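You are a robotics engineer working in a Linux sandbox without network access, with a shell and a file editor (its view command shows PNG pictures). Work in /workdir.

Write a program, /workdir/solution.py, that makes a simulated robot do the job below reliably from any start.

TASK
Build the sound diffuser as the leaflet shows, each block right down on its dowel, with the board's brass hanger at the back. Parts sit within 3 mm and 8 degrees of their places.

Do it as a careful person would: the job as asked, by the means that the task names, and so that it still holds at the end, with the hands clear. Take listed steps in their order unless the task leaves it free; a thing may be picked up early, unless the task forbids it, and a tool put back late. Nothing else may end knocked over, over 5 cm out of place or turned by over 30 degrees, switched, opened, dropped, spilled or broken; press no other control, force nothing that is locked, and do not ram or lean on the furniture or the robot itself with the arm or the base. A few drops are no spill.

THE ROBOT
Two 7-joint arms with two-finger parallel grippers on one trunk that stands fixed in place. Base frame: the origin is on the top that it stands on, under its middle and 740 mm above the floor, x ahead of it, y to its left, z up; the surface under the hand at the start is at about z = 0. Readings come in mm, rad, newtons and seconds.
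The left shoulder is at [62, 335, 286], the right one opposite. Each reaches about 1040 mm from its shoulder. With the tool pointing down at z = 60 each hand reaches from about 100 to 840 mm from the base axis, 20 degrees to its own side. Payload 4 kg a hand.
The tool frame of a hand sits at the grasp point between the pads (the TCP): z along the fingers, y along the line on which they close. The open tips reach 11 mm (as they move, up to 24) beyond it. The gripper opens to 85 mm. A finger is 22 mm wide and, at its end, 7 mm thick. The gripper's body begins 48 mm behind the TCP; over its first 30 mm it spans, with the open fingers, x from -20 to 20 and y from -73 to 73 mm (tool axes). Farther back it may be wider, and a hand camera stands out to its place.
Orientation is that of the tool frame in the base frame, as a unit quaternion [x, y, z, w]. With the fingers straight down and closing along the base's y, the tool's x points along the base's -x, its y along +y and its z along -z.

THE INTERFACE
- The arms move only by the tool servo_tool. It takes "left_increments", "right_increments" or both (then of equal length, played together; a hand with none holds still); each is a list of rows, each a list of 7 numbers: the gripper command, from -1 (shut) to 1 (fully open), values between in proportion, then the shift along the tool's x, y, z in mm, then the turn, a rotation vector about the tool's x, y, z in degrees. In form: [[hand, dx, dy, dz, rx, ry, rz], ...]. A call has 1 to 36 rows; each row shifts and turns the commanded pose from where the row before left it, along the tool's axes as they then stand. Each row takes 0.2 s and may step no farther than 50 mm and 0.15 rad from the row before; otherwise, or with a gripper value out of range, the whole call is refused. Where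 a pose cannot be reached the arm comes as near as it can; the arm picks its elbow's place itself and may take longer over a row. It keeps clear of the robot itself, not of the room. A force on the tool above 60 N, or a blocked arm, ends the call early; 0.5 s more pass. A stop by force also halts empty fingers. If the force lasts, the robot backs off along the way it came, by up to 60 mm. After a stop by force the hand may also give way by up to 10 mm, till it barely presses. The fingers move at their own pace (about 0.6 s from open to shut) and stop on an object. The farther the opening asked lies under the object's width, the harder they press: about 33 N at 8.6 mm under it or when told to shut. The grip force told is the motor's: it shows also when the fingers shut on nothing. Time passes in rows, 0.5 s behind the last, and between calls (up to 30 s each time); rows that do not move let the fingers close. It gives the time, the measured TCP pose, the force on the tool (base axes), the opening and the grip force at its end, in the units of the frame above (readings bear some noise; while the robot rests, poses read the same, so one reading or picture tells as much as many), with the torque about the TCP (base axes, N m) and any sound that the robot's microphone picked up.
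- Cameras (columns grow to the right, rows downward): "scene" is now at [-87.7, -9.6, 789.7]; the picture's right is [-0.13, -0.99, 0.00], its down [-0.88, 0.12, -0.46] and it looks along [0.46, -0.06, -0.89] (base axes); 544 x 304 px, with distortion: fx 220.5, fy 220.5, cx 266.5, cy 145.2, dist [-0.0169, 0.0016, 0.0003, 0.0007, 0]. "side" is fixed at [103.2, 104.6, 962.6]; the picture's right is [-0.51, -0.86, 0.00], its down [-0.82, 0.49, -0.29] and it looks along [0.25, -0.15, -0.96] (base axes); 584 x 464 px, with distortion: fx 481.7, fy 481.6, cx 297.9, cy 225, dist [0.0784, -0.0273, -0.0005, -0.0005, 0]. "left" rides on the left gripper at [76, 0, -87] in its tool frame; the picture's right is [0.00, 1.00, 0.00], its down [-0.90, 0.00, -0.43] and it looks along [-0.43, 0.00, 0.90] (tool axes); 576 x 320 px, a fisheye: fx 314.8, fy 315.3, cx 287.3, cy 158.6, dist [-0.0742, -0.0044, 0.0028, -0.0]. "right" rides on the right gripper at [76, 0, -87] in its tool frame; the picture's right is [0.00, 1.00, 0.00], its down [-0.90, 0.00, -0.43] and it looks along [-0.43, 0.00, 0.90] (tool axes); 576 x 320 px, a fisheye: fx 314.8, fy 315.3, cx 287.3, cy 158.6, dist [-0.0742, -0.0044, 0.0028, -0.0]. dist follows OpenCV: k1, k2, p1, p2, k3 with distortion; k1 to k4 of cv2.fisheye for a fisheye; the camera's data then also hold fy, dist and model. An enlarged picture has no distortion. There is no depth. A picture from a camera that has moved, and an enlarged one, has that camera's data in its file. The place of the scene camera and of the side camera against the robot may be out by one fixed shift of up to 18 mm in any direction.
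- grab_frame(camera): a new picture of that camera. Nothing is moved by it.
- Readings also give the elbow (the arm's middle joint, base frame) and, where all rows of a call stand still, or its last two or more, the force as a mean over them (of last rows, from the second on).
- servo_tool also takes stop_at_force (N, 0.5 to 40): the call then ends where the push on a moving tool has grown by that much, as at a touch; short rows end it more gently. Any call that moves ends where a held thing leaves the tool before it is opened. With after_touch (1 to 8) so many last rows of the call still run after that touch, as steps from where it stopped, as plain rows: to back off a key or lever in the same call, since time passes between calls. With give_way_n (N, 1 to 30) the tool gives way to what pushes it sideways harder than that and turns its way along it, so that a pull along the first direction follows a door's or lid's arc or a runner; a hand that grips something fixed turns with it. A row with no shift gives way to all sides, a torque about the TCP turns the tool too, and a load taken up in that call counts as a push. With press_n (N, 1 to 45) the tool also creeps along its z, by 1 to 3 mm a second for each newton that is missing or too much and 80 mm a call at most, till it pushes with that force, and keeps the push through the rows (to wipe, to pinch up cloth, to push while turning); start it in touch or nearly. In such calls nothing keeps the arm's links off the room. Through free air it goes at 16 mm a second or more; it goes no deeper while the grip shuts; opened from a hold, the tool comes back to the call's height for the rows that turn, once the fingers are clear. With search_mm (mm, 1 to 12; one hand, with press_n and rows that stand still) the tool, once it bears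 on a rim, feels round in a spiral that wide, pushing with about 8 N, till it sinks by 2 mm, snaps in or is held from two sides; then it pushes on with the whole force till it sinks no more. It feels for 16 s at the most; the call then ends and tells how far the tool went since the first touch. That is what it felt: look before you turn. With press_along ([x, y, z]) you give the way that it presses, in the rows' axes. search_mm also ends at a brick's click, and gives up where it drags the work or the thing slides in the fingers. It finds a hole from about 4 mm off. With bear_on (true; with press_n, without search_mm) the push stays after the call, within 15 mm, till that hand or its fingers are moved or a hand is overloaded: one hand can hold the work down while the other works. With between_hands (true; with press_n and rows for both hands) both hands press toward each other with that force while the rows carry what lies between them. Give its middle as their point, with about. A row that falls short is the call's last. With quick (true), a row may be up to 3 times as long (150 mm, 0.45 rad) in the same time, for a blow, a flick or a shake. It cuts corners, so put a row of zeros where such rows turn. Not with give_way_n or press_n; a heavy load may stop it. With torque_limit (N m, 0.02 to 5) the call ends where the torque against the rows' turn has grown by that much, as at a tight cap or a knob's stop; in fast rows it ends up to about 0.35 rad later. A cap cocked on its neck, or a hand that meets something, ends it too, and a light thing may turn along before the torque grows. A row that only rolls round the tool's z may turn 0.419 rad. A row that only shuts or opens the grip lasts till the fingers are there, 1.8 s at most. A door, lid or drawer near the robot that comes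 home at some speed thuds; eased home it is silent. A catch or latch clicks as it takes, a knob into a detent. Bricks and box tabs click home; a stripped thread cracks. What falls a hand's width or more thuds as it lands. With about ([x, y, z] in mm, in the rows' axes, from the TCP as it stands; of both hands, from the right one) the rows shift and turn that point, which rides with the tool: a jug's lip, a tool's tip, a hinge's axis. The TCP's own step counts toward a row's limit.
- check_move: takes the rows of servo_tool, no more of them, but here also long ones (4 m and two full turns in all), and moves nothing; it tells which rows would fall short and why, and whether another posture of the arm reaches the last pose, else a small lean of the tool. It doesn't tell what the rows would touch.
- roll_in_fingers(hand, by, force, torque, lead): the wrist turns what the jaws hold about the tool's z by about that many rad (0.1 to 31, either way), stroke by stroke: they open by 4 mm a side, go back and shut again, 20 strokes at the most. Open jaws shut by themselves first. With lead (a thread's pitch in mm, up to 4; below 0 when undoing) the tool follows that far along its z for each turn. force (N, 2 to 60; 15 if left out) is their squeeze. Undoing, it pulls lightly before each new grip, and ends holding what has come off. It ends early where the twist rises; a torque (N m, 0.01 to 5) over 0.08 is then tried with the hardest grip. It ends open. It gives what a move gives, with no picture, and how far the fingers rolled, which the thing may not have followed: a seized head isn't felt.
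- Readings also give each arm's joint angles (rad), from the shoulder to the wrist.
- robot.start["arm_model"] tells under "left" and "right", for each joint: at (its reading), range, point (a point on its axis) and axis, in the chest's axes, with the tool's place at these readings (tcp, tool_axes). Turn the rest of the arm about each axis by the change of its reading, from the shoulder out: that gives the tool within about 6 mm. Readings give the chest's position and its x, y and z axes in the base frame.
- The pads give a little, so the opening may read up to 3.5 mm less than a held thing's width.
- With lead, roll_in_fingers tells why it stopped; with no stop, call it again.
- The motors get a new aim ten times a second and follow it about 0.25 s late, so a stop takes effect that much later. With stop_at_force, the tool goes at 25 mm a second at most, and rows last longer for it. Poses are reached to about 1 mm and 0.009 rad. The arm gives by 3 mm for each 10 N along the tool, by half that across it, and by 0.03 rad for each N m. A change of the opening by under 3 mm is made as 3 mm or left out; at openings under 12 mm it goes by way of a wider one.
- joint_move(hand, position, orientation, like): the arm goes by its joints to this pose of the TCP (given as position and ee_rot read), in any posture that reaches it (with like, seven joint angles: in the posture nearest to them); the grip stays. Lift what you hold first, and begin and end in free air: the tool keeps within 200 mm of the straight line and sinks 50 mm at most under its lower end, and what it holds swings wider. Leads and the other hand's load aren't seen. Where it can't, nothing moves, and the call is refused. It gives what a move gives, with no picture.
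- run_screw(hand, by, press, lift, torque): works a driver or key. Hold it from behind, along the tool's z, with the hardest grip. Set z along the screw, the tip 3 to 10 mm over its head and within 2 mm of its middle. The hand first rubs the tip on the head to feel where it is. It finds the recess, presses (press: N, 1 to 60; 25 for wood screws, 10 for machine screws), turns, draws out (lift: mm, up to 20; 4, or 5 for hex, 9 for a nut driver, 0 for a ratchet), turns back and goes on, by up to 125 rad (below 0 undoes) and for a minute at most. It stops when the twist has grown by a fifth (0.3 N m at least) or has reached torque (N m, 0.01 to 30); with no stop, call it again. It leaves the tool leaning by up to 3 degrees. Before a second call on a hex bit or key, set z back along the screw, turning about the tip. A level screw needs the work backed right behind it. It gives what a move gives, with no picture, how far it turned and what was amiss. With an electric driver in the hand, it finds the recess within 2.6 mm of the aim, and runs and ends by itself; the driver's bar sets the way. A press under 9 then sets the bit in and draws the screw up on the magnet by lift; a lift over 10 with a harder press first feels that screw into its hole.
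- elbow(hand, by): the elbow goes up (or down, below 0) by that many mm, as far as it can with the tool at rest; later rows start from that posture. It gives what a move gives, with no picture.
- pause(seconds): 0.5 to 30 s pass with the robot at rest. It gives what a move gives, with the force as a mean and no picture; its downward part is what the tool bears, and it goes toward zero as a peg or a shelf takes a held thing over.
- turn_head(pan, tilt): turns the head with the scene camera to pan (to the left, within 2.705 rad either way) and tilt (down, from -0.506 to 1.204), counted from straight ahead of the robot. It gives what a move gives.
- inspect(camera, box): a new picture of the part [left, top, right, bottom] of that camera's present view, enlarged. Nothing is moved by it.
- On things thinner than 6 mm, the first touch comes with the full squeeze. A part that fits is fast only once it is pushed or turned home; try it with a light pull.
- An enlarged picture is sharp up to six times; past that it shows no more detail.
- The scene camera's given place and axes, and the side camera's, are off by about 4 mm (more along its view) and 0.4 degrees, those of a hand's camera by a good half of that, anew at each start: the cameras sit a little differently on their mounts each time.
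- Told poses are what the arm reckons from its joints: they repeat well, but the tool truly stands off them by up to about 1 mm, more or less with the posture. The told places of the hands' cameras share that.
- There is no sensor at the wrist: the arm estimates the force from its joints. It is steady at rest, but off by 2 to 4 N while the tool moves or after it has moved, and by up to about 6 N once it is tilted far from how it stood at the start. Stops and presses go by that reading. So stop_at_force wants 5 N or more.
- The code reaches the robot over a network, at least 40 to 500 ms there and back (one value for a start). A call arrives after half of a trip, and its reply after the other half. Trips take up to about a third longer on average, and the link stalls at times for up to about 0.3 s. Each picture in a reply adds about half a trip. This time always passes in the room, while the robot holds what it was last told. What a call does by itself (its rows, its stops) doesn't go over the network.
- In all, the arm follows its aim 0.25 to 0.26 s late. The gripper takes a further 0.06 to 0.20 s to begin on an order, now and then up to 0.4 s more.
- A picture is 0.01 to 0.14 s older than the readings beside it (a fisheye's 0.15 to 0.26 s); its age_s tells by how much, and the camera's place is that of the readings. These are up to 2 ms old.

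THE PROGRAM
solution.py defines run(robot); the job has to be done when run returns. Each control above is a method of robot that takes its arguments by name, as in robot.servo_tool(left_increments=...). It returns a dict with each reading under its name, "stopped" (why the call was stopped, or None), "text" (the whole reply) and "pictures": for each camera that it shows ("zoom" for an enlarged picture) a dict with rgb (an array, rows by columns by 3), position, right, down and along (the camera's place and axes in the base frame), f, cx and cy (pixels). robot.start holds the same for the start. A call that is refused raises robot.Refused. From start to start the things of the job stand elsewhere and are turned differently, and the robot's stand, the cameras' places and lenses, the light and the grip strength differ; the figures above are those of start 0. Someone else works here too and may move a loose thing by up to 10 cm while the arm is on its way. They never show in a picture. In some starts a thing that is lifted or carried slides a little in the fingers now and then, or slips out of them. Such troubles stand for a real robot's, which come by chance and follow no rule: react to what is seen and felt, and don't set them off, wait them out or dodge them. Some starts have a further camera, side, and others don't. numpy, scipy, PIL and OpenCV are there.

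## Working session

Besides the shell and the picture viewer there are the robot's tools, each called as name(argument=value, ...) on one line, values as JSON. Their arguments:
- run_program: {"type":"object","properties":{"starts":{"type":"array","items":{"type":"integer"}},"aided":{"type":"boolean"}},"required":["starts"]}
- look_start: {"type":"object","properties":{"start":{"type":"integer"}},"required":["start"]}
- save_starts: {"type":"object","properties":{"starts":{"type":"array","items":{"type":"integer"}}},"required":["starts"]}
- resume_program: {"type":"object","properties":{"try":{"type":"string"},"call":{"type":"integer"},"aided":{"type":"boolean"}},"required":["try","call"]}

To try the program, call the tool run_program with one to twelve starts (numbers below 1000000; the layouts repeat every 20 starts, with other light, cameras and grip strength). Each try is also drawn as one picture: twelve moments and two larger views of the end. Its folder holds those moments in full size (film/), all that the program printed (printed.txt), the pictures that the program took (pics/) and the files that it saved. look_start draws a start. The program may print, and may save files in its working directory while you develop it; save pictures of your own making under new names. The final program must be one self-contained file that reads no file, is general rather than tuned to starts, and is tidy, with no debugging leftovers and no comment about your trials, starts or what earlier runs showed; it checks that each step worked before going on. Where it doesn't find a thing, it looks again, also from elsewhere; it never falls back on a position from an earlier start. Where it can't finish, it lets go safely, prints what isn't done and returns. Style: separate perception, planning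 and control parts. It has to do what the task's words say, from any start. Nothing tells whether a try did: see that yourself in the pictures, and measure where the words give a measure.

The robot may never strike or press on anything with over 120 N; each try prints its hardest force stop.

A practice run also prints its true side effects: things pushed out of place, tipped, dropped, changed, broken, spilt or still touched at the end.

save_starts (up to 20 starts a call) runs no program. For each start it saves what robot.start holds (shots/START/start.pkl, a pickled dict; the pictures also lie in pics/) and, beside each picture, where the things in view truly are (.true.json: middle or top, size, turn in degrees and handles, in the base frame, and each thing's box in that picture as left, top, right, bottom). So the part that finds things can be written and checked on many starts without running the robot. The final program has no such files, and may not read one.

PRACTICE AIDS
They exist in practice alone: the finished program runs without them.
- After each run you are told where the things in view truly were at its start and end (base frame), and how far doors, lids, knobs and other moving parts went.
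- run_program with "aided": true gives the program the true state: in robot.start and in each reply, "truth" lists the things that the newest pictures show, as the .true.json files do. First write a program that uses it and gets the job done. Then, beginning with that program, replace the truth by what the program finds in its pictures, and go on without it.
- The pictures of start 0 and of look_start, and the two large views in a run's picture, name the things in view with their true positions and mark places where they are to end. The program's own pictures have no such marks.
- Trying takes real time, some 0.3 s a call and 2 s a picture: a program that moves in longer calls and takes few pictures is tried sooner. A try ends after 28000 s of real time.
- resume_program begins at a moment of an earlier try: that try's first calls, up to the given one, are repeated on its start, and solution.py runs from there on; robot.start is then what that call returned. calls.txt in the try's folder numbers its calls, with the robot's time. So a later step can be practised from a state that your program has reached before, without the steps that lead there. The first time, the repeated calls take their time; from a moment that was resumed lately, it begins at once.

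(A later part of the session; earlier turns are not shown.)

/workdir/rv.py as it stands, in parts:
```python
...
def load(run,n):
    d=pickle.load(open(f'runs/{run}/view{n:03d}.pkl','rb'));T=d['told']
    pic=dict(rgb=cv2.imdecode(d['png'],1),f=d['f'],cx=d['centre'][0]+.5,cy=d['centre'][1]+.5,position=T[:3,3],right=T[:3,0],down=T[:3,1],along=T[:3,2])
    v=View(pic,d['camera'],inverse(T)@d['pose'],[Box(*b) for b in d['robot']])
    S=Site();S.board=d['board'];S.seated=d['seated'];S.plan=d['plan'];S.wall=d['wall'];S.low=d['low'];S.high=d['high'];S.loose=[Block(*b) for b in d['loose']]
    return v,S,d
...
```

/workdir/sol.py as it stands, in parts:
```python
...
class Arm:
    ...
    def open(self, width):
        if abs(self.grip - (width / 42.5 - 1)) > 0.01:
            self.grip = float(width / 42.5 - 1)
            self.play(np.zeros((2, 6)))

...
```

run_program(starts=[132,133,134,135,136,137,138,139,140,141,142,143])

```text
start 132: the program ran to its end; ended at 695 s after 308 calls; force stops 0; side effects: none; picture: runs/018_start132/film.png
truly, at the start (base frame, mm): dowel board middle [384.0, -30.0, 16.0], turned -2.0 degrees; short block middle [288.0, 206.0, 28.0], turned 90.0 degrees; tallest block middle [470.0, 213.0, 53.0], turned 58.0 degrees; shortest block middle [158.0, 166.0, 15.0], turned 96.0 degrees; tall block middle [368.0, 192.0, 40.0], turned 91.0 degrees; short block middle [197.0, 20.0, 28.0], turned -140.0 degrees; tall block middle [379.0, 125.0, 40.0], turned 88.0 degrees; shortest block middle [105.0, 6.0, 15.0], turned 116.0 degrees; tallest block middle [438.0, 140.0, 53.0], turned 92.0 degrees; short block middle [306.0, -195.0, 28.0], turned 83.0 degrees; tallest block middle [477.0, -184.0, 53.0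], turned 87.0 degrees; shortest block middle [160.0, -122.0, 15.0], turned 64.0 degrees; tall block middle [378.0, -210.0, 40.0], turned 121.0 degrees; short block middle [319.0, -286.0, 28.0], turned 90.0 degrees; tallest block middle [449.0, -246.0, 53.0], turned 115.0 degrees; shortest block middle [207.0, -191.0, 15.0], turned 100.0 degrees
truly, at the end (base frame, mm): dowel board middle [383.0, -31.0, 16.0], turned -90.0 degrees; short block middle [431.0, 49.0, 46.0], turned 90.0 degrees; tallest block middle [311.0, 50.0, 71.0], turned 0.0 degrees; shortest block middle [351.0, 49.0, 33.0], turned 90.0 degrees; tall block middle [310.0, -30.0, 58.0], turned 90.0 degrees; short block middle [351.0, -30.0, 46.0], turned -180.0 degrees; tall block middle [390.0, 49.0, 58.0], turned 90.0 degrees; shortest block middle [430.0, -30.0, 33.0], turned 180.0 degrees; tallest block middle [431.0, 10.0, 71.0], turned 91.0 degrees; short block middle [311.0, 9.0, 46.0], turned 90.0 degrees; tallest block middle [391.0, -110.0, 71.0], turned 90.0 degrees; shortest block middle [391.0, 10.0, 33.0], turned 90.0 degrees; tall block middle [350.0, 9.0, 58.0], turned -180.0 degrees; short block middle [391.0, -71.0, 46.0], turned 90.0 degrees; tallest block middle [390.0, -31.0, 71.0], turned -180.0 degrees; shortest block middle [311.0, -70.0, 33.0], turned 90.0 degrees
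Looking again: the fingers did not close on the part.
The diffuser is built.

start 133: the program ran to its end; ended at 659 s after 291 calls; force stops 0; side effects: none; picture: runs/018_start133/film.png
truly, at the start (base frame, mm): dowel board middle [373.0, -37.0, 16.0], turned -93.0 degrees; short block middle [308.0, 248.0, 28.0], turned 94.0 degrees; tallest block middle [478.0, 214.0, 53.0], turned 83.0 degrees; shortest block middle [305.0, 135.0, 15.0], turned 5.0 degrees; tall block middle [396.0, 211.0, 40.0], turned 106.0 degrees; short block middle [179.0, 20.0, 28.0], turned 61.0 degrees; tall block middle [372.0, 119.0, 40.0], turned 92.0 degrees; shortest block middle [247.0, 173.0, 15.0], turned 94.0 degrees; tallest block middle [444.0, 143.0, 53.0], turned -61.0 degrees; short block middle [307.0, -212.0, 28.0], turned 87.0 degrees; tallest block middle [479.0, -198.0, 53.0], turned 110.0 degrees; shortest block middle [206.0, -195.0, 15.0], turned 86.0 degrees; tall block middle [378.0, -201.0, 40.0], turned 112.0 degrees; short block middle [300.0, -285.0, 28.0], turned 84.0 degrees; tallest block middle [493.0, -273.0, 53.0], turned 104.0 degrees; shortest block middle [235.0, -282.0, 15.0], turned 105.0 degrees
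truly, at the end (base frame, mm): dowel board middle [373.0, -37.0, 16.0], turned -93.0 degrees; short block middle [416.0, -119.0, 46.0], turned 87.0 degrees; tallest block middle [423.0, 1.0, 71.0], turned 86.0 degrees; shortest block middle [383.0, 3.0, 33.0], turned -3.0 degrees; tall block middle [344.0, 5.0, 58.0], turned 87.0 degrees; short block middle [303.0, 7.0, 46.0], turned 86.0 degrees; tall block middle [385.0, 43.0, 58.0], turned 87.0 degrees; shortest block middle [346.0, 45.0, 33.0], turned 87.0 degrees; tallest block middle [381.0, -37.0, 71.0], turned -94.0 degrees; short block middle [379.0, -77.0, 46.0], turned 86.0 degrees; tallest block middle [306.0, 48.0, 71.0], turned 177.0 degrees; shortest block middle [299.0, -72.0, 33.0], turned 87.0 degrees; tall block middle [301.0, -32.0, 58.0], turned 177.0 degrees; short block middle [341.0, -35.0, 46.0], turned 86.0 degrees; tallest block middle [339.0, -74.0, 71.0], turned 176.0 degrees; shortest block middle [336.0, -114.0, 33.0], turned 87.0 degrees
The diffuser is built.

start 134: the program ran to its end; ended at 888 s after 374 calls; force stops 0; side effects: none; picture: runs/018_start134/film.png
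truly, at the start (base frame, mm): dowel board middle [329.0, -19.0, 16.0], turned -90.0 degrees; short block middle [317.0, 241.0, 28.0], turned 105.0 degrees; tallest block middle [470.0, 219.0, 53.0], turned 102.0 degrees; shortest block middle [208.0, 229.0, 15.0], turned 79.0 degrees; tall block middle [405.0, 208.0, 40.0], turned 82.0 degrees; short block middle [302.0, 145.0, 28.0], turned 81.0 degrees; tall block middle [365.0, 143.0, 40.0], turned 93.0 degrees; shortest block middle [210.0, 166.0, 15.0], turned 97.0 degrees; tallest block middle [481.0, 108.0, 53.0], turned 125.0 degrees; short block middle [301.0, -205.0, 28.0], turned 99.0 degrees; tallest block middle [486.0, -87.0, 53.0], turned 111.0 degrees; shortest block middle [142.0, -81.0, 15.0], turned 94.0 degrees; tall block middle [365.0, -190.0, 40.0], turned 102.0 degrees; short block middle [171.0, -198.0, 28.0], turned 63.0 degrees; tallest block middle [445.0, -174.0, 53.0], turned 88.0 degrees; shortest block middle [242.0, -272.0, 15.0], turned 59.0 degrees
truly, at the end (base frame, mm): dowel board middle [329.0, -19.0, 16.0], turned -90.0 degrees; short block middle [256.0, 21.0, 46.0], turned 90.0 degrees; tallest block middle [376.0, 21.0, 71.0], turned 89.0 degrees; shortest block middle [296.0, -99.0, 33.0], turned 90.0 degrees; tall block middle [337.0, 60.0, 58.0], turned 90.0 degrees; short block middle [376.0, 60.0, 46.0], turned 90.0 degrees; tall block middle [297.0, 21.0, 58.0], turned 89.0 degrees; shortest block middle [336.0, 21.0, 33.0], turned 90.0 degrees; tallest block middle [257.0, 61.0, 71.0], turned 90.0 degrees; short block middle [336.0, -60.0, 46.0], turned 90.0 degrees; tallest block middle [296.0, -59.0, 71.0], turned 89.0 degrees; shortest block middle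 [257.0, -59.0, 33.0], turned 90.0 degrees; tall block middle [256.0, -19.0, 58.0], turned 89.0 degrees; short block middle [296.0, -19.0, 46.0], turned 90.0 degrees; tallest block middle [336.0, -99.0, 71.0], turned 90.0 degrees; shortest block middle [376.0, -20.0, 33.0], turned 91.0 degrees
Looking again: a block slipped out of the fingers.
Looking again: the fingers did not close on the part.
Looking again: the right arm did not arrive (stopped (right hand): the held thing left the tool; the commanded pose is now the measured one).
The diffuser is built.

start 135: the program ran to its end; ended at 609 s after 291 calls; force stops 0; side effects: none; picture: runs/018_start135/film.png
truly, at the start (base frame, mm): dowel board middle [319.0, -33.0, 16.0], turned -93.0 degrees; short block middle [301.0, 220.0, 28.0], turned 106.0 degrees; tallest block middle [462.0, 220.0, 53.0], turned 58.0 degrees; shortest block middle [203.0, 225.0, 15.0], turned 76.0 degrees; tall block middle [367.0, 229.0, 40.0], turned 79.0 degrees; short block middle [362.0, 151.0, 28.0], turned 92.0 degrees; tall block middle [420.0, 144.0, 40.0], turned 105.0 degrees; shortest block middle [162.0, 85.0, 15.0], turned 64.0 degrees; tallest block middle [486.0, 93.0, 53.0], turned 100.0 degrees; short block middle [307.0, -201.0, 28.0], turned 88.0 degrees; tallest block middle [492.0, -150.0, 53.0], turned 108.0 degrees; shortest block middle [244.0, -193.0, 15.0], turned 108.0 degrees; tall block middle [388.0, -200.0, 40.0], turned 98.0 degrees; short block middle [309.0, -263.0, 28.0], turned 76.0 degrees; tallest block middle [482.0, -248.0, 53.0], turned 121.0 degrees; shortest block middle [186.0, -266.0, 15.0], turned 61.0 degrees
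truly, at the end (base frame, mm): dowel board middle [319.0, -33.0, 16.0], turned -93.0 degrees; short block middle [249.0, 10.0, 46.0], turned 86.0 degrees; tallest block middle [250.0, 51.0, 71.0], turned 87.0 degrees; shortest block middle [328.0, 6.0, 33.0], turned 177.0 degrees; tall block middle [288.0, 8.0, 58.0], turned 87.0 degrees; short block middle [370.0, 44.0, 46.0], turned -2.0 degrees; tall block middle [330.0, 46.0, 58.0], turned 87.0 degrees; shortest block middle [291.0, 48.0, 33.0], turned 87.0 degrees; tallest block middle [368.0, 4.0, 71.0], turned 87.0 degrees; short block middle [324.0, -74.0, 46.0], turned 87.0 degrees; tallest block middle [285.0, -71.0, 71.0], turned 177.0 degrees; shortest block middle [245.0, -70.0, 33.0], turned 87.0 degrees; tall block middle [364.0, -76.0, 58.0], turned 87.0 degrees; short block middle [287.0, -32.0, 46.0], turned 87.0 degrees; tallest block middle [322.0, -114.0, 71.0], turned 177.0 degrees; shortest block middle [367.0, -35.0, 33.0], turned 87.0 degrees
Looking again: the fingers did not close on the part.
The diffuser is built.

start 136: the program ran to its end; ended at 638 s after 295 calls; force stops 0; side effects: none; picture: runs/018_start136/film.png
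truly, at the start (base frame, mm): dowel board middle [388.0, -31.0, 16.0], turned -85.0 degrees; short block middle [306.0, 204.0, 28.0], turned 77.0 degrees; tallest block middle [444.0, 207.0, 53.0], turned 74.0 degrees; shortest block middle [181.0, 215.0, 15.0], turned 78.0 degrees; tall block middle [370.0, 252.0, 40.0], turned 86.0 degrees; short block middle [190.0, 18.0, 28.0], turned 110.0 degrees; tall block middle [423.0, 130.0, 40.0], turned 96.0 degrees; shortest block middle [366.0, 132.0, 15.0], turned 91.0 degrees; tallest block middle [484.0, 136.0, 53.0], turned 94.0 degrees; short block middle [220.0, -106.0, 28.0], turned 122.0 degrees; tallest block middle [469.0, -192.0, 53.0], turned 100.0 degrees; shortest block middle [184.0, -170.0, 15.0], turned 85.0 degrees; tall block middle [368.0, -209.0, 40.0], turned 89.0 degrees; short block middle [310.0, -265.0, 28.0], turned 84.0 degrees; tallest block middle [474.0, -263.0, 53.0], turned 92.0 degrees; shortest block middle [297.0, -205.0, 15.0], turned 90.0 degrees
truly, at the end (base frame, mm): dowel board middle [388.0, -31.0, 16.0], turned -85.0 degrees; short block middle [428.0, 53.0, 46.0], turned 5.0 degrees; tallest block middle [310.0, 43.0, 71.0], turned 5.0 degrees; shortest block middle [350.0, 46.0, 33.0], turned 95.0 degrees; tall block middle [389.0, 49.0, 58.0], turned 94.0 degrees; short block middle [313.0, 3.0, 46.0], turned 95.0 degrees; tall block middle [323.0, -116.0, 58.0], turned 94.0 degrees; shortest block middle [393.0, 10.0, 33.0], turned 95.0 degrees; tallest block middle [432.0, 13.0, 71.0], turned 95.0 degrees; short block middle [441.0, -107.0, 46.0], turned -175.0 degrees; tallest block middle [359.0, -74.0, 71.0], turned 94.0 degrees; shortest block middle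 [319.0, -76.0, 33.0], turned 95.0 degrees; tall block middle [352.0, 7.0, 58.0], turned 94.0 degrees; short block middle [398.0, -70.0, 46.0], turned 95.0 degrees; tallest block middle [395.0, -30.0, 71.0], turned 94.0 degrees; shortest block middle [436.0, -26.0, 33.0], turned 95.0 degrees
The diffuser is built.

start 137: the program ran to its end; ended at 652 s after 314 calls; force stops 0; side effects: none; picture: runs/018_start137/film.png
truly, at the start (base frame, mm): dowel board middle [297.0, -29.0, 16.0], turned -88.0 degrees; short block middle [239.0, 233.0, 28.0], turned 85.0 degrees; tallest block middle [390.0, 210.0, 53.0], turned 91.0 degrees; shortest block middle [100.0, 153.0, 15.0], turned 82.0 degrees; tall block middle [328.0, 235.0, 40.0], turned 80.0 degrees; short block middle [257.0, 165.0, 28.0], turned 91.0 degrees; tall block middle [326.0, 159.0, 40.0], turned 93.0 degrees; shortest block middle [181.0, 165.0, 15.0], turned 126.0 degrees; tallest block middle [407.0, 139.0, 53.0], turned 70.0 degrees; short block middle [258.0, -206.0, 28.0], turned 95.0 degrees; tallest block middle [445.0, -202.0, 53.0], turned 95.0 degrees; shortest block middle [145.0, -176.0, 15.0], turned 77.0 degrees; tall block middle [319.0, -198.0, 40.0], turned 99.0 degrees; short block middle [238.0, -279.0, 28.0], turned 94.0 degrees; tallest block middle [421.0, -274.0, 53.0], turned 111.0 degrees; shortest block middle [75.0, -178.0, 15.0], turned 71.0 degrees
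truly, at the end (base frame, mm): dowel board middle [297.0, -30.0, 16.0], turned -88.0 degrees; short block middle [223.0, 7.0, 46.0], turned 92.0 degrees; tallest block middle [222.0, 47.0, 71.0], turned 2.0 degrees; shortest block middle [262.0, 49.0, 33.0], turned 93.0 degrees; tall block middle [301.0, 50.0, 58.0], turned 92.0 degrees; short block middle [341.0, 52.0, 46.0], turned 92.0 degrees; tall block middle [228.0, -112.0, 58.0], turned 92.0 degrees; shortest block middle [303.0, 10.0, 33.0], turned 92.0 degrees; tallest block middle [342.0, 12.0, 71.0], turned 92.0 degrees; short block middle [306.0, -69.0, 46.0], turned 92.0 degrees; tallest block middle [266.0, -71.0, 71.0], turned 91.0 degrees; shortest block middle [344.0, -28.0, 33.0], turned 92.0 degrees; tall block middle [263.0, 9.0, 58.0], turned 91.0 degrees; short block middle [265.0, -31.0, 46.0], turned 92.0 degrees; tallest block middle [304.0, -29.0, 71.0], turned -178.0 degrees; shortest block middle [267.0, -111.0, 33.0], turned 92.0 degrees
The diffuser is built.

start 138: the program ran to its end; ended at 644 s after 296 calls; force stops 0; side effects: none; picture: runs/018_start138/film.png
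truly, at the start (base frame, mm): dowel board middle [400.0, -31.0, 16.0], turned -91.0 degrees; short block middle [301.0, 232.0, 28.0], turned 110.0 degrees; tallest block middle [436.0, 222.0, 53.0], turned 72.0 degrees; shortest block middle [162.0, 162.0, 15.0], turned 87.0 degrees; tall block middle [372.0, 230.0, 40.0], turned -115.0 degrees; short block middle [313.0, 163.0, 28.0], turned 85.0 degrees; tall block middle [370.0, 128.0, 40.0], turned 92.0 degrees; shortest block middle [190.0, 76.0, 15.0], turned 59.0 degrees; tallest block middle [436.0, 124.0, 53.0], turned 102.0 degrees; short block middle [242.0, -128.0, 28.0], turned 92.0 degrees; tallest block middle [466.0, -195.0, 53.0], turned 95.0 degrees; shortest block middle [140.0, -169.0, 15.0], turned 88.0 degrees; tall block middle [390.0, -189.0, 40.0], turned -170.0 degrees; short block middle [303.0, -241.0, 28.0], turned 70.0 degrees; tallest block middle [507.0, -291.0, 53.0], turned 96.0 degrees; shortest block middle [237.0, -241.0, 15.0], turned 105.0 degrees
truly, at the end (base frame, mm): dowel board middle [400.0, -31.0, 16.0], turned -91.0 degrees; short block middle [367.0, -30.0, 46.0], turned 89.0 degrees; tallest block middle [328.0, 50.0, 71.0], turned 89.0 degrees; shortest block middle [368.0, 50.0, 33.0], turned -1.0 degrees; tall block middle [446.0, -71.0, 58.0], turned 179.0 degrees; short block middle [328.0, 11.0, 46.0], turned 89.0 degrees; tall block middle [409.0, 49.0, 58.0], turned 89.0 degrees; shortest block middle [408.0, 9.0, 33.0], turned 89.0 degrees; tallest block middle [448.0, 8.0, 71.0], turned 89.0 degrees; short block middle [407.0, -71.0, 46.0], turned 88.0 degrees; tallest block middle [367.0, -70.0, 71.0], turned 90.0 degrees; shortest block middle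 [366.0, -111.0, 33.0], turned 90.0 degrees; tall block middle [368.0, 9.0, 58.0], turned 179.0 degrees; short block middle [448.0, 48.0, 46.0], turned -1.0 degrees; tallest block middle [407.0, -31.0, 71.0], turned 89.0 degrees; shortest block middle [447.0, -32.0, 33.0], turned 179.0 degrees
Looking again: the hand met something on its way down.
The diffuser is built.

start 139: the program ran to its end; ended at 733 s after 356 calls; force stops 0; side effects: none; picture: runs/018_start139/film.png
truly, at the start (base frame, mm): dowel board middle [299.0, -76.0, 16.0], turned -83.0 degrees; short block middle [290.0, 174.0, 28.0], turned 113.0 degrees; tallest block middle [447.0, 164.0, 53.0], turned 78.0 degrees; shortest block middle [124.0, 103.0, 15.0], turned 91.0 degrees; tall block middle [358.0, 179.0, 40.0], turned 95.0 degrees; short block middle [242.0, 93.0, 28.0], turned 97.0 degrees; tall block middle [342.0, 93.0, 40.0], turned 107.0 degrees; shortest block middle [105.0, -43.0, 15.0], turned 119.0 degrees; tallest block middle [406.0, 93.0, 53.0], turned 92.0 degrees; short block middle [244.0, -243.0, 28.0], turned 95.0 degrees; tallest block middle [387.0, -245.0, 53.0], turned 109.0 degrees; shortest block middle [74.0, -164.0, 15.0], turned 60.0 degrees; tall block middle [325.0, -243.0, 40.0], turned 86.0 degrees; short block middle [261.0, -337.0, 28.0], turned 106.0 degrees; tallest block middle [443.0, -320.0, 53.0], turned 79.0 degrees; shortest block middle [145.0, -294.0, 15.0], turned 76.0 degrees
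truly, at the end (base frame, mm): dowel board middle [299.0, -78.0, 16.0], turned -90.0 degrees; short block middle [346.0, 1.0, 46.0], turned 90.0 degrees; tallest block middle [306.0, -78.0, 71.0], turned 89.0 degrees; shortest block middle [307.0, -38.0, 33.0], turned 90.0 degrees; tall block middle [266.0, -38.0, 58.0], turned 90.0 degrees; short block middle [226.0, -38.0, 46.0], turned 90.0 degrees; tall block middle [306.0, 2.0, 58.0], turned 90.0 degrees; shortest block middle [267.0, 2.0, 33.0], turned 90.0 degrees; tallest block middle [346.0, -38.0, 71.0], turned 90.0 degrees; short block middle [266.0, -78.0, 46.0], turned 90.0 degrees; tallest block middle [266.0, -118.0, 71.0], turned 180.0 degrees; shortest block middle [346.0, -78.0, 33.0], turned 90.0 degrees; tall block middle [226.0, -158.0, 58.0], turned 90.0 degrees; short block middle [306.0, -118.0, 46.0], turned 90.0 degrees; tallest block middle [306.0, -158.0, 71.0], turned 90.0 degrees; shortest block middle [226.0, -117.0, 33.0], turned 90.0 degrees
The diffuser is built.

start 140: the program ran to its end; ended at 951 s after 381 calls; force stops 0; side effects: none; picture: runs/018_start140/film.png
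truly, at the start (base frame, mm): dowel board middle [321.0, -21.0, 16.0], turned -91.0 degrees; short block middle [293.0, 210.0, 28.0], turned 94.0 degrees; tallest block middle [485.0, 211.0, 53.0], turned 135.0 degrees; shortest block middle [144.0, 202.0, 15.0], turned 96.0 degrees; tall block middle [387.0, 253.0, 40.0], turned 89.0 degrees; short block middle [311.0, 137.0, 28.0], turned 87.0 degrees; tall block middle [372.0, 182.0, 40.0], turned 77.0 degrees; shortest block middle [253.0, 141.0, 15.0], turned 98.0 degrees; tallest block middle [496.0, 73.0, 53.0], turned 94.0 degrees; short block middle [315.0, -201.0, 28.0], turned 72.0 degrees; tallest block middle [490.0, -82.0, 53.0], turned 106.0 degrees; shortest block middle [153.0, -157.0, 15.0], turned 72.0 degrees; tall block middle [423.0, -197.0, 40.0], turned 74.0 degrees; short block middle [305.0, -265.0, 28.0], turned 91.0 degrees; tallest block middle [455.0, -278.0, 53.0], turned 124.0 degrees; shortest block middle [214.0, -232.0, 15.0], turned 100.0 degrees
truly, at the end (base frame, mm): dowel board middle [321.0, -21.0, 16.0], turned -91.0 degrees; short block middle [370.0, 59.0, 46.0], turned 89.0 degrees; tallest block middle [250.0, 59.0, 71.0], turned 179.0 degrees; shortest block middle [329.0, 18.0, 33.0], turned 89.0 degrees; tall block middle [290.0, 20.0, 58.0], turned 90.0 degrees; short block middle [250.0, 20.0, 46.0], turned 89.0 degrees; tall block middle [249.0, -20.0, 58.0], turned -1.0 degrees; shortest block middle [290.0, 60.0, 33.0], turned 89.0 degrees; tallest block middle [369.0, 19.0, 71.0], turned 89.0 degrees; short block middle [368.0, -102.0, 46.0], turned 89.0 degrees; tallest block middle [329.0, -21.0, 71.0], turned 90.0 degrees; shortest block middle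 [249.0, -61.0, 33.0], turned 89.0 degrees; tall block middle [369.0, -61.0, 58.0], turned 89.0 degrees; short block middle [289.0, -21.0, 46.0], turned 89.0 degrees; tallest block middle [329.0, -101.0, 71.0], turned 180.0 degrees; shortest block middle [289.0, -101.0, 33.0], turned 89.0 degrees
Looking again: a block slipped out of the fingers.
Looking again: the right arm did not arrive (stopped in row 5 (right hand): the held thing left the tool; the commanded pose is now the measured one).
The diffuser is built.

start 141: the program ran to its end; ended at 757 s after 297 calls; force stops 0; side effects: none; picture: runs/018_start141/film.png
truly, at the start (base frame, mm): dowel board middle [386.0, -32.0, 16.0], turned -83.0 degrees; short block middle [170.0, 169.0, 28.0], turned 66.0 degrees; tallest block middle [470.0, 207.0, 53.0], turned 74.0 degrees; shortest block middle [254.0, 227.0, 15.0], turned 79.0 degrees; tall block middle [381.0, 243.0, 40.0], turned 75.0 degrees; short block middle [302.0, 163.0, 28.0], turned 96.0 degrees; tall block middle [381.0, 162.0, 40.0], turned 63.0 degrees; shortest block middle [213.0, 102.0, 15.0], turned 100.0 degrees; tallest block middle [446.0, 137.0, 53.0], turned 109.0 degrees; short block middle [316.0, -206.0, 28.0], turned 99.0 degrees; tallest block middle [470.0, -200.0, 53.0], turned 106.0 degrees; shortest block middle [185.0, -79.0, 15.0], turned 113.0 degrees; tall block middle [387.0, -203.0, 40.0], turned 112.0 degrees; short block middle [292.0, -263.0, 28.0], turned 87.0 degrees; tallest block middle [459.0, -275.0, 53.0], turned 123.0 degrees; shortest block middle [221.0, -216.0, 15.0], turned 100.0 degrees
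truly, at the end (base frame, mm): dowel board middle [380.0, -32.0, 16.0], turned -90.0 degrees; short block middle [427.0, 48.0, 46.0], turned 0.0 degrees; tallest block middle [307.0, 48.0, 71.0], turned 0.0 degrees; shortest block middle [387.0, 8.0, 33.0], turned 90.0 degrees; tall block middle [347.0, 8.0, 58.0], turned 90.0 degrees; short block middle [307.0, 8.0, 46.0], turned 90.0 degrees; tall block middle [387.0, 48.0, 58.0], turned 90.0 degrees; shortest block middle [307.0, -72.0, 33.0], turned 90.0 degrees; tallest block middle [427.0, 8.0, 71.0], turned 90.0 degrees; short block middle [427.0, -112.0, 46.0], turned 180.0 degrees; tallest block middle [347.0, -72.0, 71.0], turned 90.0 degrees; shortest block middle [427.0, -32.0, 33.0], turned 180.0 degrees; tall block middle [307.0, -32.0, 58.0], turned 180.0 degrees; short block middle [347.0, -33.0, 46.0], turned 90.0 degrees; tallest block middle [387.0, -33.0, 71.0], turned 180.0 degrees; shortest block middle [347.0, 48.0, 33.0], turned 90.0 degrees
The diffuser is built.

start 142: the program ran to its end; ended at 719 s after 308 calls; force stops 0; side effects: none; picture: runs/018_start142/film.png
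truly, at the start (base frame, mm): dowel board middle [406.0, -238.0, 16.0], turned -90.0 degrees; short block middle [310.0, -5.0, 28.0], turned 86.0 degrees; tallest block middle [456.0, -3.0, 53.0], turned 85.0 degrees; shortest block middle [125.0, -21.0, 15.0], turned 90.0 degrees; tall block middle [371.0, 15.0, 40.0], turned 84.0 degrees; short block middle [244.0, -140.0, 28.0], turned 97.0 degrees; tall block middle [372.0, -43.0, 40.0], turned 83.0 degrees; shortest block middle [250.0, -15.0, 15.0], turned 110.0 degrees; tallest block middle [467.0, -76.0, 53.0], turned 111.0 degrees; short block middle [213.0, -317.0, 28.0], turned 59.0 degrees; tallest block middle [451.0, -402.0, 53.0], turned 60.0 degrees; shortest block middle [144.0, -294.0, 15.0], turned 115.0 degrees; tall block middle [378.0, -399.0, 40.0], turned 87.0 degrees; short block middle [301.0, -451.0, 28.0], turned 105.0 degrees; tallest block middle [469.0, -483.0, 53.0], turned 95.0 degrees; shortest block middle [225.0, -455.0, 15.0], turned 80.0 degrees
truly, at the end (base frame, mm): dowel board middle [406.0, -238.0, 16.0], turned -90.0 degrees; short block middle [374.0, -238.0, 46.0], turned 90.0 degrees; tallest block middle [414.0, -239.0, 71.0], turned 89.0 degrees; shortest block middle [375.0, -158.0, 33.0], turned 91.0 degrees; tall block middle [334.0, -238.0, 58.0], turned 90.0 degrees; short block middle [335.0, -197.0, 46.0], turned 90.0 degrees; tall block middle [375.0, -198.0, 58.0], turned 90.0 degrees; shortest block middle [453.0, -238.0, 33.0], turned 89.0 degrees; tallest block middle [454.0, -199.0, 71.0], turned 89.0 degrees; short block middle [454.0, -159.0, 46.0], turned 0.0 degrees; tallest block middle [414.0, -318.0, 71.0], turned 90.0 degrees; shortest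 block middle [373.0, -318.0, 33.0], turned 180.0 degrees; tall block middle [414.0, -159.0, 58.0], turned 180.0 degrees; short block middle [414.0, -278.0, 46.0], turned -180.0 degrees; tallest block middle [335.0, -158.0, 71.0], turned -1.0 degrees; shortest block middle [414.0, -199.0, 33.0], turned 0.0 degrees
The diffuser is built.

start 143: the program ran to its end; ended at 598 s after 281 calls; force stops 0; side effects: none; picture: runs/018_start143/film.png
truly, at the start (base frame, mm): dowel board middle [392.0, -28.0, 16.0], turned -92.0 degrees; short block middle [310.0, 235.0, 28.0], turned 107.0 degrees; tallest block middle [454.0, 215.0, 53.0], turned 82.0 degrees; shortest block middle [192.0, 198.0, 15.0], turned 101.0 degrees; tall block middle [393.0, 205.0, 40.0], turned 111.0 degrees; short block middle [234.0, 25.0, 28.0], turned 60.0 degrees; tall block middle [399.0, 136.0, 40.0], turned 101.0 degrees; shortest block middle [323.0, 146.0, 15.0], turned 96.0 degrees; tallest block middle [469.0, 139.0, 53.0], turned 92.0 degrees; short block middle [242.0, -137.0, 28.0], turned 86.0 degrees; tallest block middle [470.0, -187.0, 53.0], turned 100.0 degrees; shortest block middle [185.0, -209.0, 15.0], turned 84.0 degrees; tall block middle [402.0, -209.0, 40.0], turned 63.0 degrees; short block middle [333.0, -252.0, 28.0], turned 105.0 degrees; tallest block middle [492.0, -251.0, 53.0], turned 87.0 degrees; shortest block middle [242.0, -232.0, 15.0], turned 89.0 degrees
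truly, at the end (base frame, mm): dowel board middle [392.0, -28.0, 16.0], turned -92.0 degrees; short block middle [442.0, 50.0, 46.0], turned 88.0 degrees; tallest block middle [323.0, 54.0, 71.0], turned 88.0 degrees; shortest block middle [401.0, 12.0, 33.0], turned 88.0 degrees; tall block middle [317.0, -106.0, 58.0], turned -3.0 degrees; short block middle [321.0, 14.0, 46.0], turned 88.0 degrees; tall block middle [402.0, 51.0, 58.0], turned 87.0 degrees; shortest block middle [363.0, 53.0, 33.0], turned 88.0 degrees; tallest block middle [441.0, 11.0, 71.0], turned 88.0 degrees; short block middle [360.0, -27.0, 46.0], turned 88.0 degrees; tallest block middle [397.0, -109.0, 71.0], turned 88.0 degrees; shortest block middle [440.0, -29.0, 33.0], turned 88.0 degrees; tall block middle [438.0, -70.0, 58.0], turned 88.0 degrees; short block middle [399.0, -68.0, 46.0], turned 88.0 degrees; tallest block middle [358.0, -67.0, 71.0], turned 88.0 degrees; shortest block middle [357.0, -107.0, 33.0], turned 88.0 degrees
The diffuser is built.
```

```bash
cd /workdir; ls runs/018_start132 runs/018_start132/film; ls runs/018_start132/pics | head -20; ls runs/018_start132/pics | tail -12; cat runs/018_start132/printed.txt; cat mont.py
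```

```text
runs/018_start132:
calls.txt
film
film.png
pics
printed.txt
solution.py

runs/018_start132/film:
00_0s.png
01_21s.png
02_47s.png
03_94s.png
04_121s.png
05_162s.png
06_208s.png
07_264s.png
08_327s.png
09_459s.png
10_570s.png
11_695s.png
000_left.json
000_left.png
000_right.json
000_right.png
000_scene.json
000_scene.png
000_side.json
000_side.png
006_scene.json
006_scene.png
007_zoom.json
007_zoom.png
008_zoom.json
008_zoom.png
011_zoom.json
011_zoom.png
014_zoom.json
014_zoom.png
017_zoom.json
017_zoom.png
342_zoom.json
342_zoom.png
346_zoom.json
346_zoom.png
348_zoom.json
348_zoom.png
350_zoom.json
350_zoom.png
352_zoom.json
352_zoom.png
354_zoom.json
354_zoom.png
Looking again: the fingers did not close on the part.
The diffuser is built.
import sys,cv2,numpy as np
def mont(ims,cols,out=None,scale=1):
    ims=[cv2.imread(i) if isinstance(i,str) else i for i in ims]
    if scale!=1: ims=[cv2.resize(i,None,fx=scale,fy=scale,interpolation=cv2.INTER_CUBIC if scale>1 else cv2.INTER_AREA) for i in ims]
    h=max(i.shape[0] for i in ims);w=max(i.shape[1] for i in ims)
    rows=(len(ims)+cols-1)//cols
    M=np.zeros((rows*h,cols*w,3),np.uint8)
    for k,i in enumerate(ims): M[k//cols*h:k//cols*h+i.shape[0],k%cols*w:k%cols*w+i.shape[1]]=i
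    if out: cv2.imwrite(out,M)
    return M
if __name__=='__main__':
    mont(sys.argv[4:],int(sys.argv[2]),sys.argv[1],float(sys.argv[3]))
```

View /workdir/runs/018_start134/film.png

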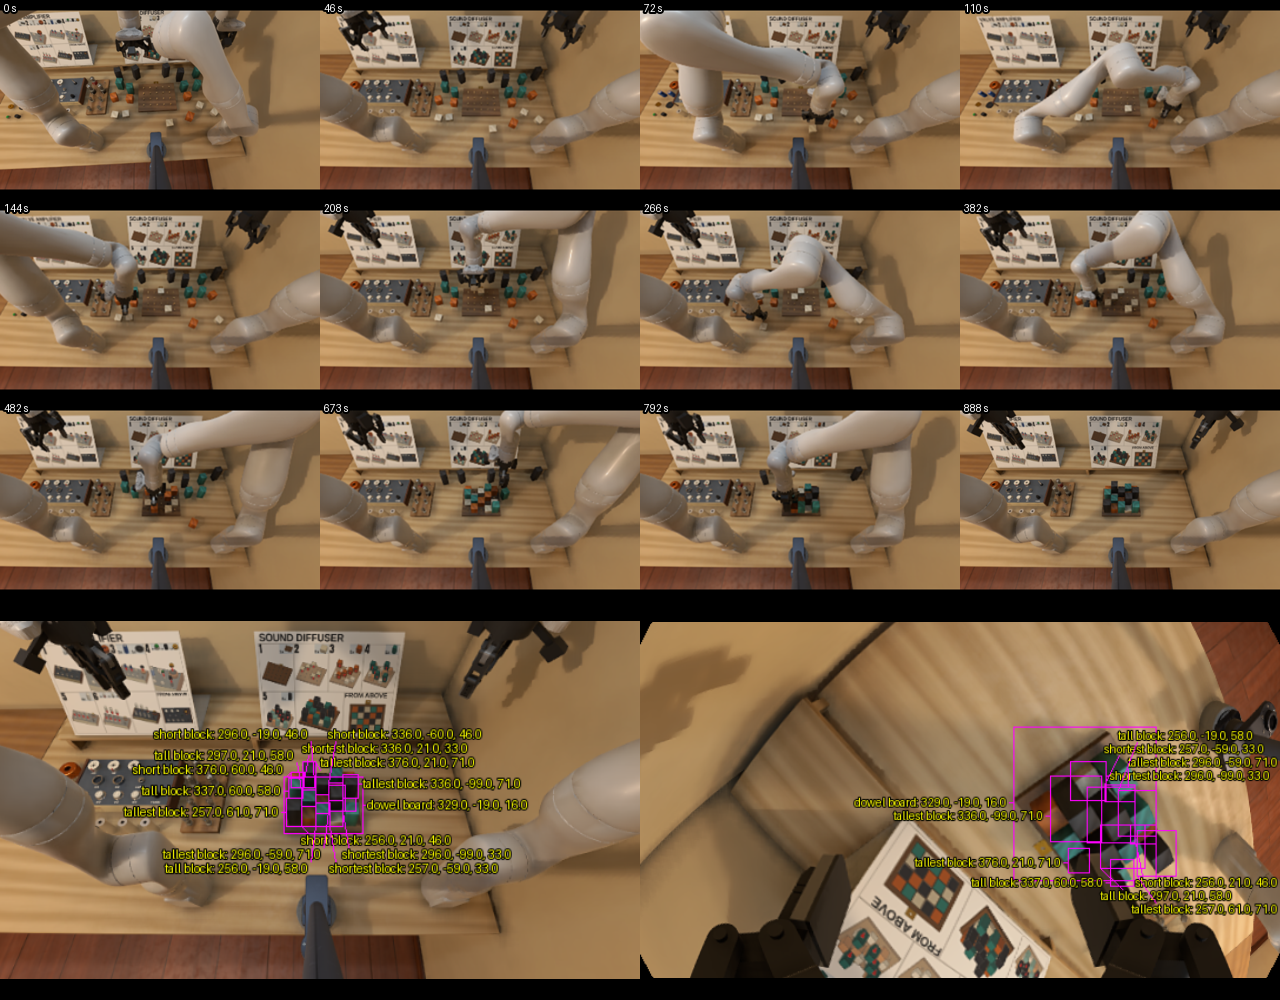

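```bash
cd /workdir && cat > endview.py <<'E'
import sys,glob,json,cv2,numpy as np
from mont import mont
def zooms(d): return sorted(glob.glob(d+'/pics/*_zoom.png'))
for d in sys.argv[2:3]:
    for f in zooms(d)[:12]+zooms(d)[-6:]:
        j=json.load(open(f[:-4]+'.json'));print(f[-12:],cv2.imread(f).shape,{k:(np.round(v,2).tolist() if not isinstance(v,str) else v) for k,v in j.items() if k in('position','along','f')})
E
python endview.py x runs/018_start134; cat runs/018_start134/pics/007_zoom.json
```

```text
007_zoom.png (307, 544, 3) {'position': [-84.0, -0.1, 792.5], 'along': [0.5, -0.0, -0.87], 'f': 609.0}
008_zoom.png (307, 544, 3) {'position': [-84.0, -0.1, 792.5], 'along': [0.5, -0.0, -0.87], 'f': 1021.4}
011_zoom.png (576, 576, 3) {'position': [249.2, -5.5, 286.3], 'along': [0.42, -0.12, -0.9], 'f': 376.0}
014_zoom.png (576, 576, 3) {'position': [333.0, 55.0, 236.2], 'along': [-0.08, -0.43, -0.9], 'f': 376.0}
017_zoom.png (576, 576, 3) {'position': [390.7, -29.0, 256.9], 'along': [-0.43, 0.05, -0.9], 'f': 376.0}
019_zoom.png (307, 544, 3) {'position': [-84.0, -0.1, 792.5], 'along': [0.5, -0.0, -0.87], 'f': 525.4}
020_zoom.png (307, 544, 3) {'position': [-84.0, -0.1, 792.5], 'along': [0.5, -0.0, -0.87], 'f': 526.4}
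023_zoom.png (307, 544, 3) {'position': [-84.0, -0.1, 792.5], 'along': [0.5, -0.0, -0.87], 'f': 751.8}
024_zoom.png (307, 544, 3) {'position': [-84.0, -0.1, 792.5], 'along': [0.5, -0.0, -0.87], 'f': 525.4}
025_zoom.png (307, 544, 3) {'position': [-84.0, -0.1, 792.5], 'along': [0.5, -0.0, -0.87], 'f': 526.4}
028_zoom.png (576, 576, 3) {'position': [241.9, -35.4, 287.9], 'along': [0.42, 0.09, -0.9], 'f': 376.0}
031_zoom.png (576, 576, 3) {'position': [326.2, -94.6, 237.9], 'along': [-0.06, 0.43, -0.9], 'f': 376.0}
412_zoom.png (576, 576, 3) {'position': [260.7, -18.6, 270.3], 'along': [0.43, -0.01, -0.9], 'f': 376.0}
415_zoom.png (576, 576, 3) {'position': [205.7, -29.7, 297.2], 'along': [0.43, 0.05, -0.9], 'f': 376.0}
417_zoom.png (576, 576, 3) {'position': [298.2, 91.0, 296.7], 'along': [0.07, -0.43, -0.9], 'f': 376.0}
419_zoom.png (576, 576, 3) {'position': [425.9, -15.0, 296.7], 'along': [-0.43, -0.01, -0.9], 'f': 376.0}
421_zoom.png (576, 576, 3) {'position': [327.3, -129.6, 296.8], 'along': [-0.04, 0.43, -0.9], 'f': 376.0}
424_zoom.png (307, 544, 3) {'position': [-84.0, -0.1, 792.5], 'along': [0.5, -0.0, -0.87], 'f': 896.5}
{"position": [-84.0, -0.1, 792.5], "right": [-0.0011, -1.0, 0.0], "down": [-0.8676, 0.001, -0.4972], "along": [0.4972, -0.0005, -0.8676], "f": 609.0, "cx": 156.6, "cy": 120.8, "age_s": 0.131}
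```

```bash
cd /workdir && cat > endview.py <<'E'
import sys,glob,json,cv2,numpy as np
from mont import mont
def zooms(d): return sorted(glob.glob(d+'/pics/*_zoom.png'))
def cam(f):
    j=json.load(open(f[:-4]+'.json'));return j,np.array(j['position']),np.c_[j['right'],j['down'],j['along']]
def warp(f,c,z=55,n=250,half=125):
    j,p,R=cam(f);g=np.linspace(half,-half,n);X,Y=np.meshgrid(g,g,indexing='ij')
    L=(np.stack([X+c[0],Y+c[1],0*X+z],-1)-p)@R
    return cv2.remap(cv2.imread(f),(j['f']*L[...,0]/L[...,2]+j['cx']).astype('f4'),(j['f']*L[...,1]/L[...,2]+j['cy']).astype('f4'),cv2.INTER_CUBIC)
rows=[]
for d in sys.argv[2:]:
    Z=zooms(d);head=[f for f in Z if cam(f)[1][2]>700];hand=[f for f in Z if cam(f)[1][2]<700][-4:]
    leaf=max(head[:9],key=lambda f:cam(f)[0]['cy']/cam(f)[0]['f'])
    c=np.mean([p+R[:,2]*(30-p[2])/R[2,2] for _,p,R in map(cam,hand)],0)
    L=cv2.resize(cv2.imread(leaf)[40:300,110:430],(308,250),interpolation=cv2.INTER_CUBIC)
    row=np.hstack([L]+[warp(f,c) for f in hand]);row=(255*(row/255.)**.75).astype('u1')
    cv2.putText(row,d[-3:],(3,20),0,.7,(0,0,255),2);rows.append(row)
cv2.imwrite(sys.argv[1],np.vstack(rows))
E
python endview.py v/end_a.png runs/018_start13[2-5]; python endview.py v/end_b.png runs/018_start13[6-9];python endview.py v/end_c.png runs/018_start14[0-3]
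```

```text
(no output)
```

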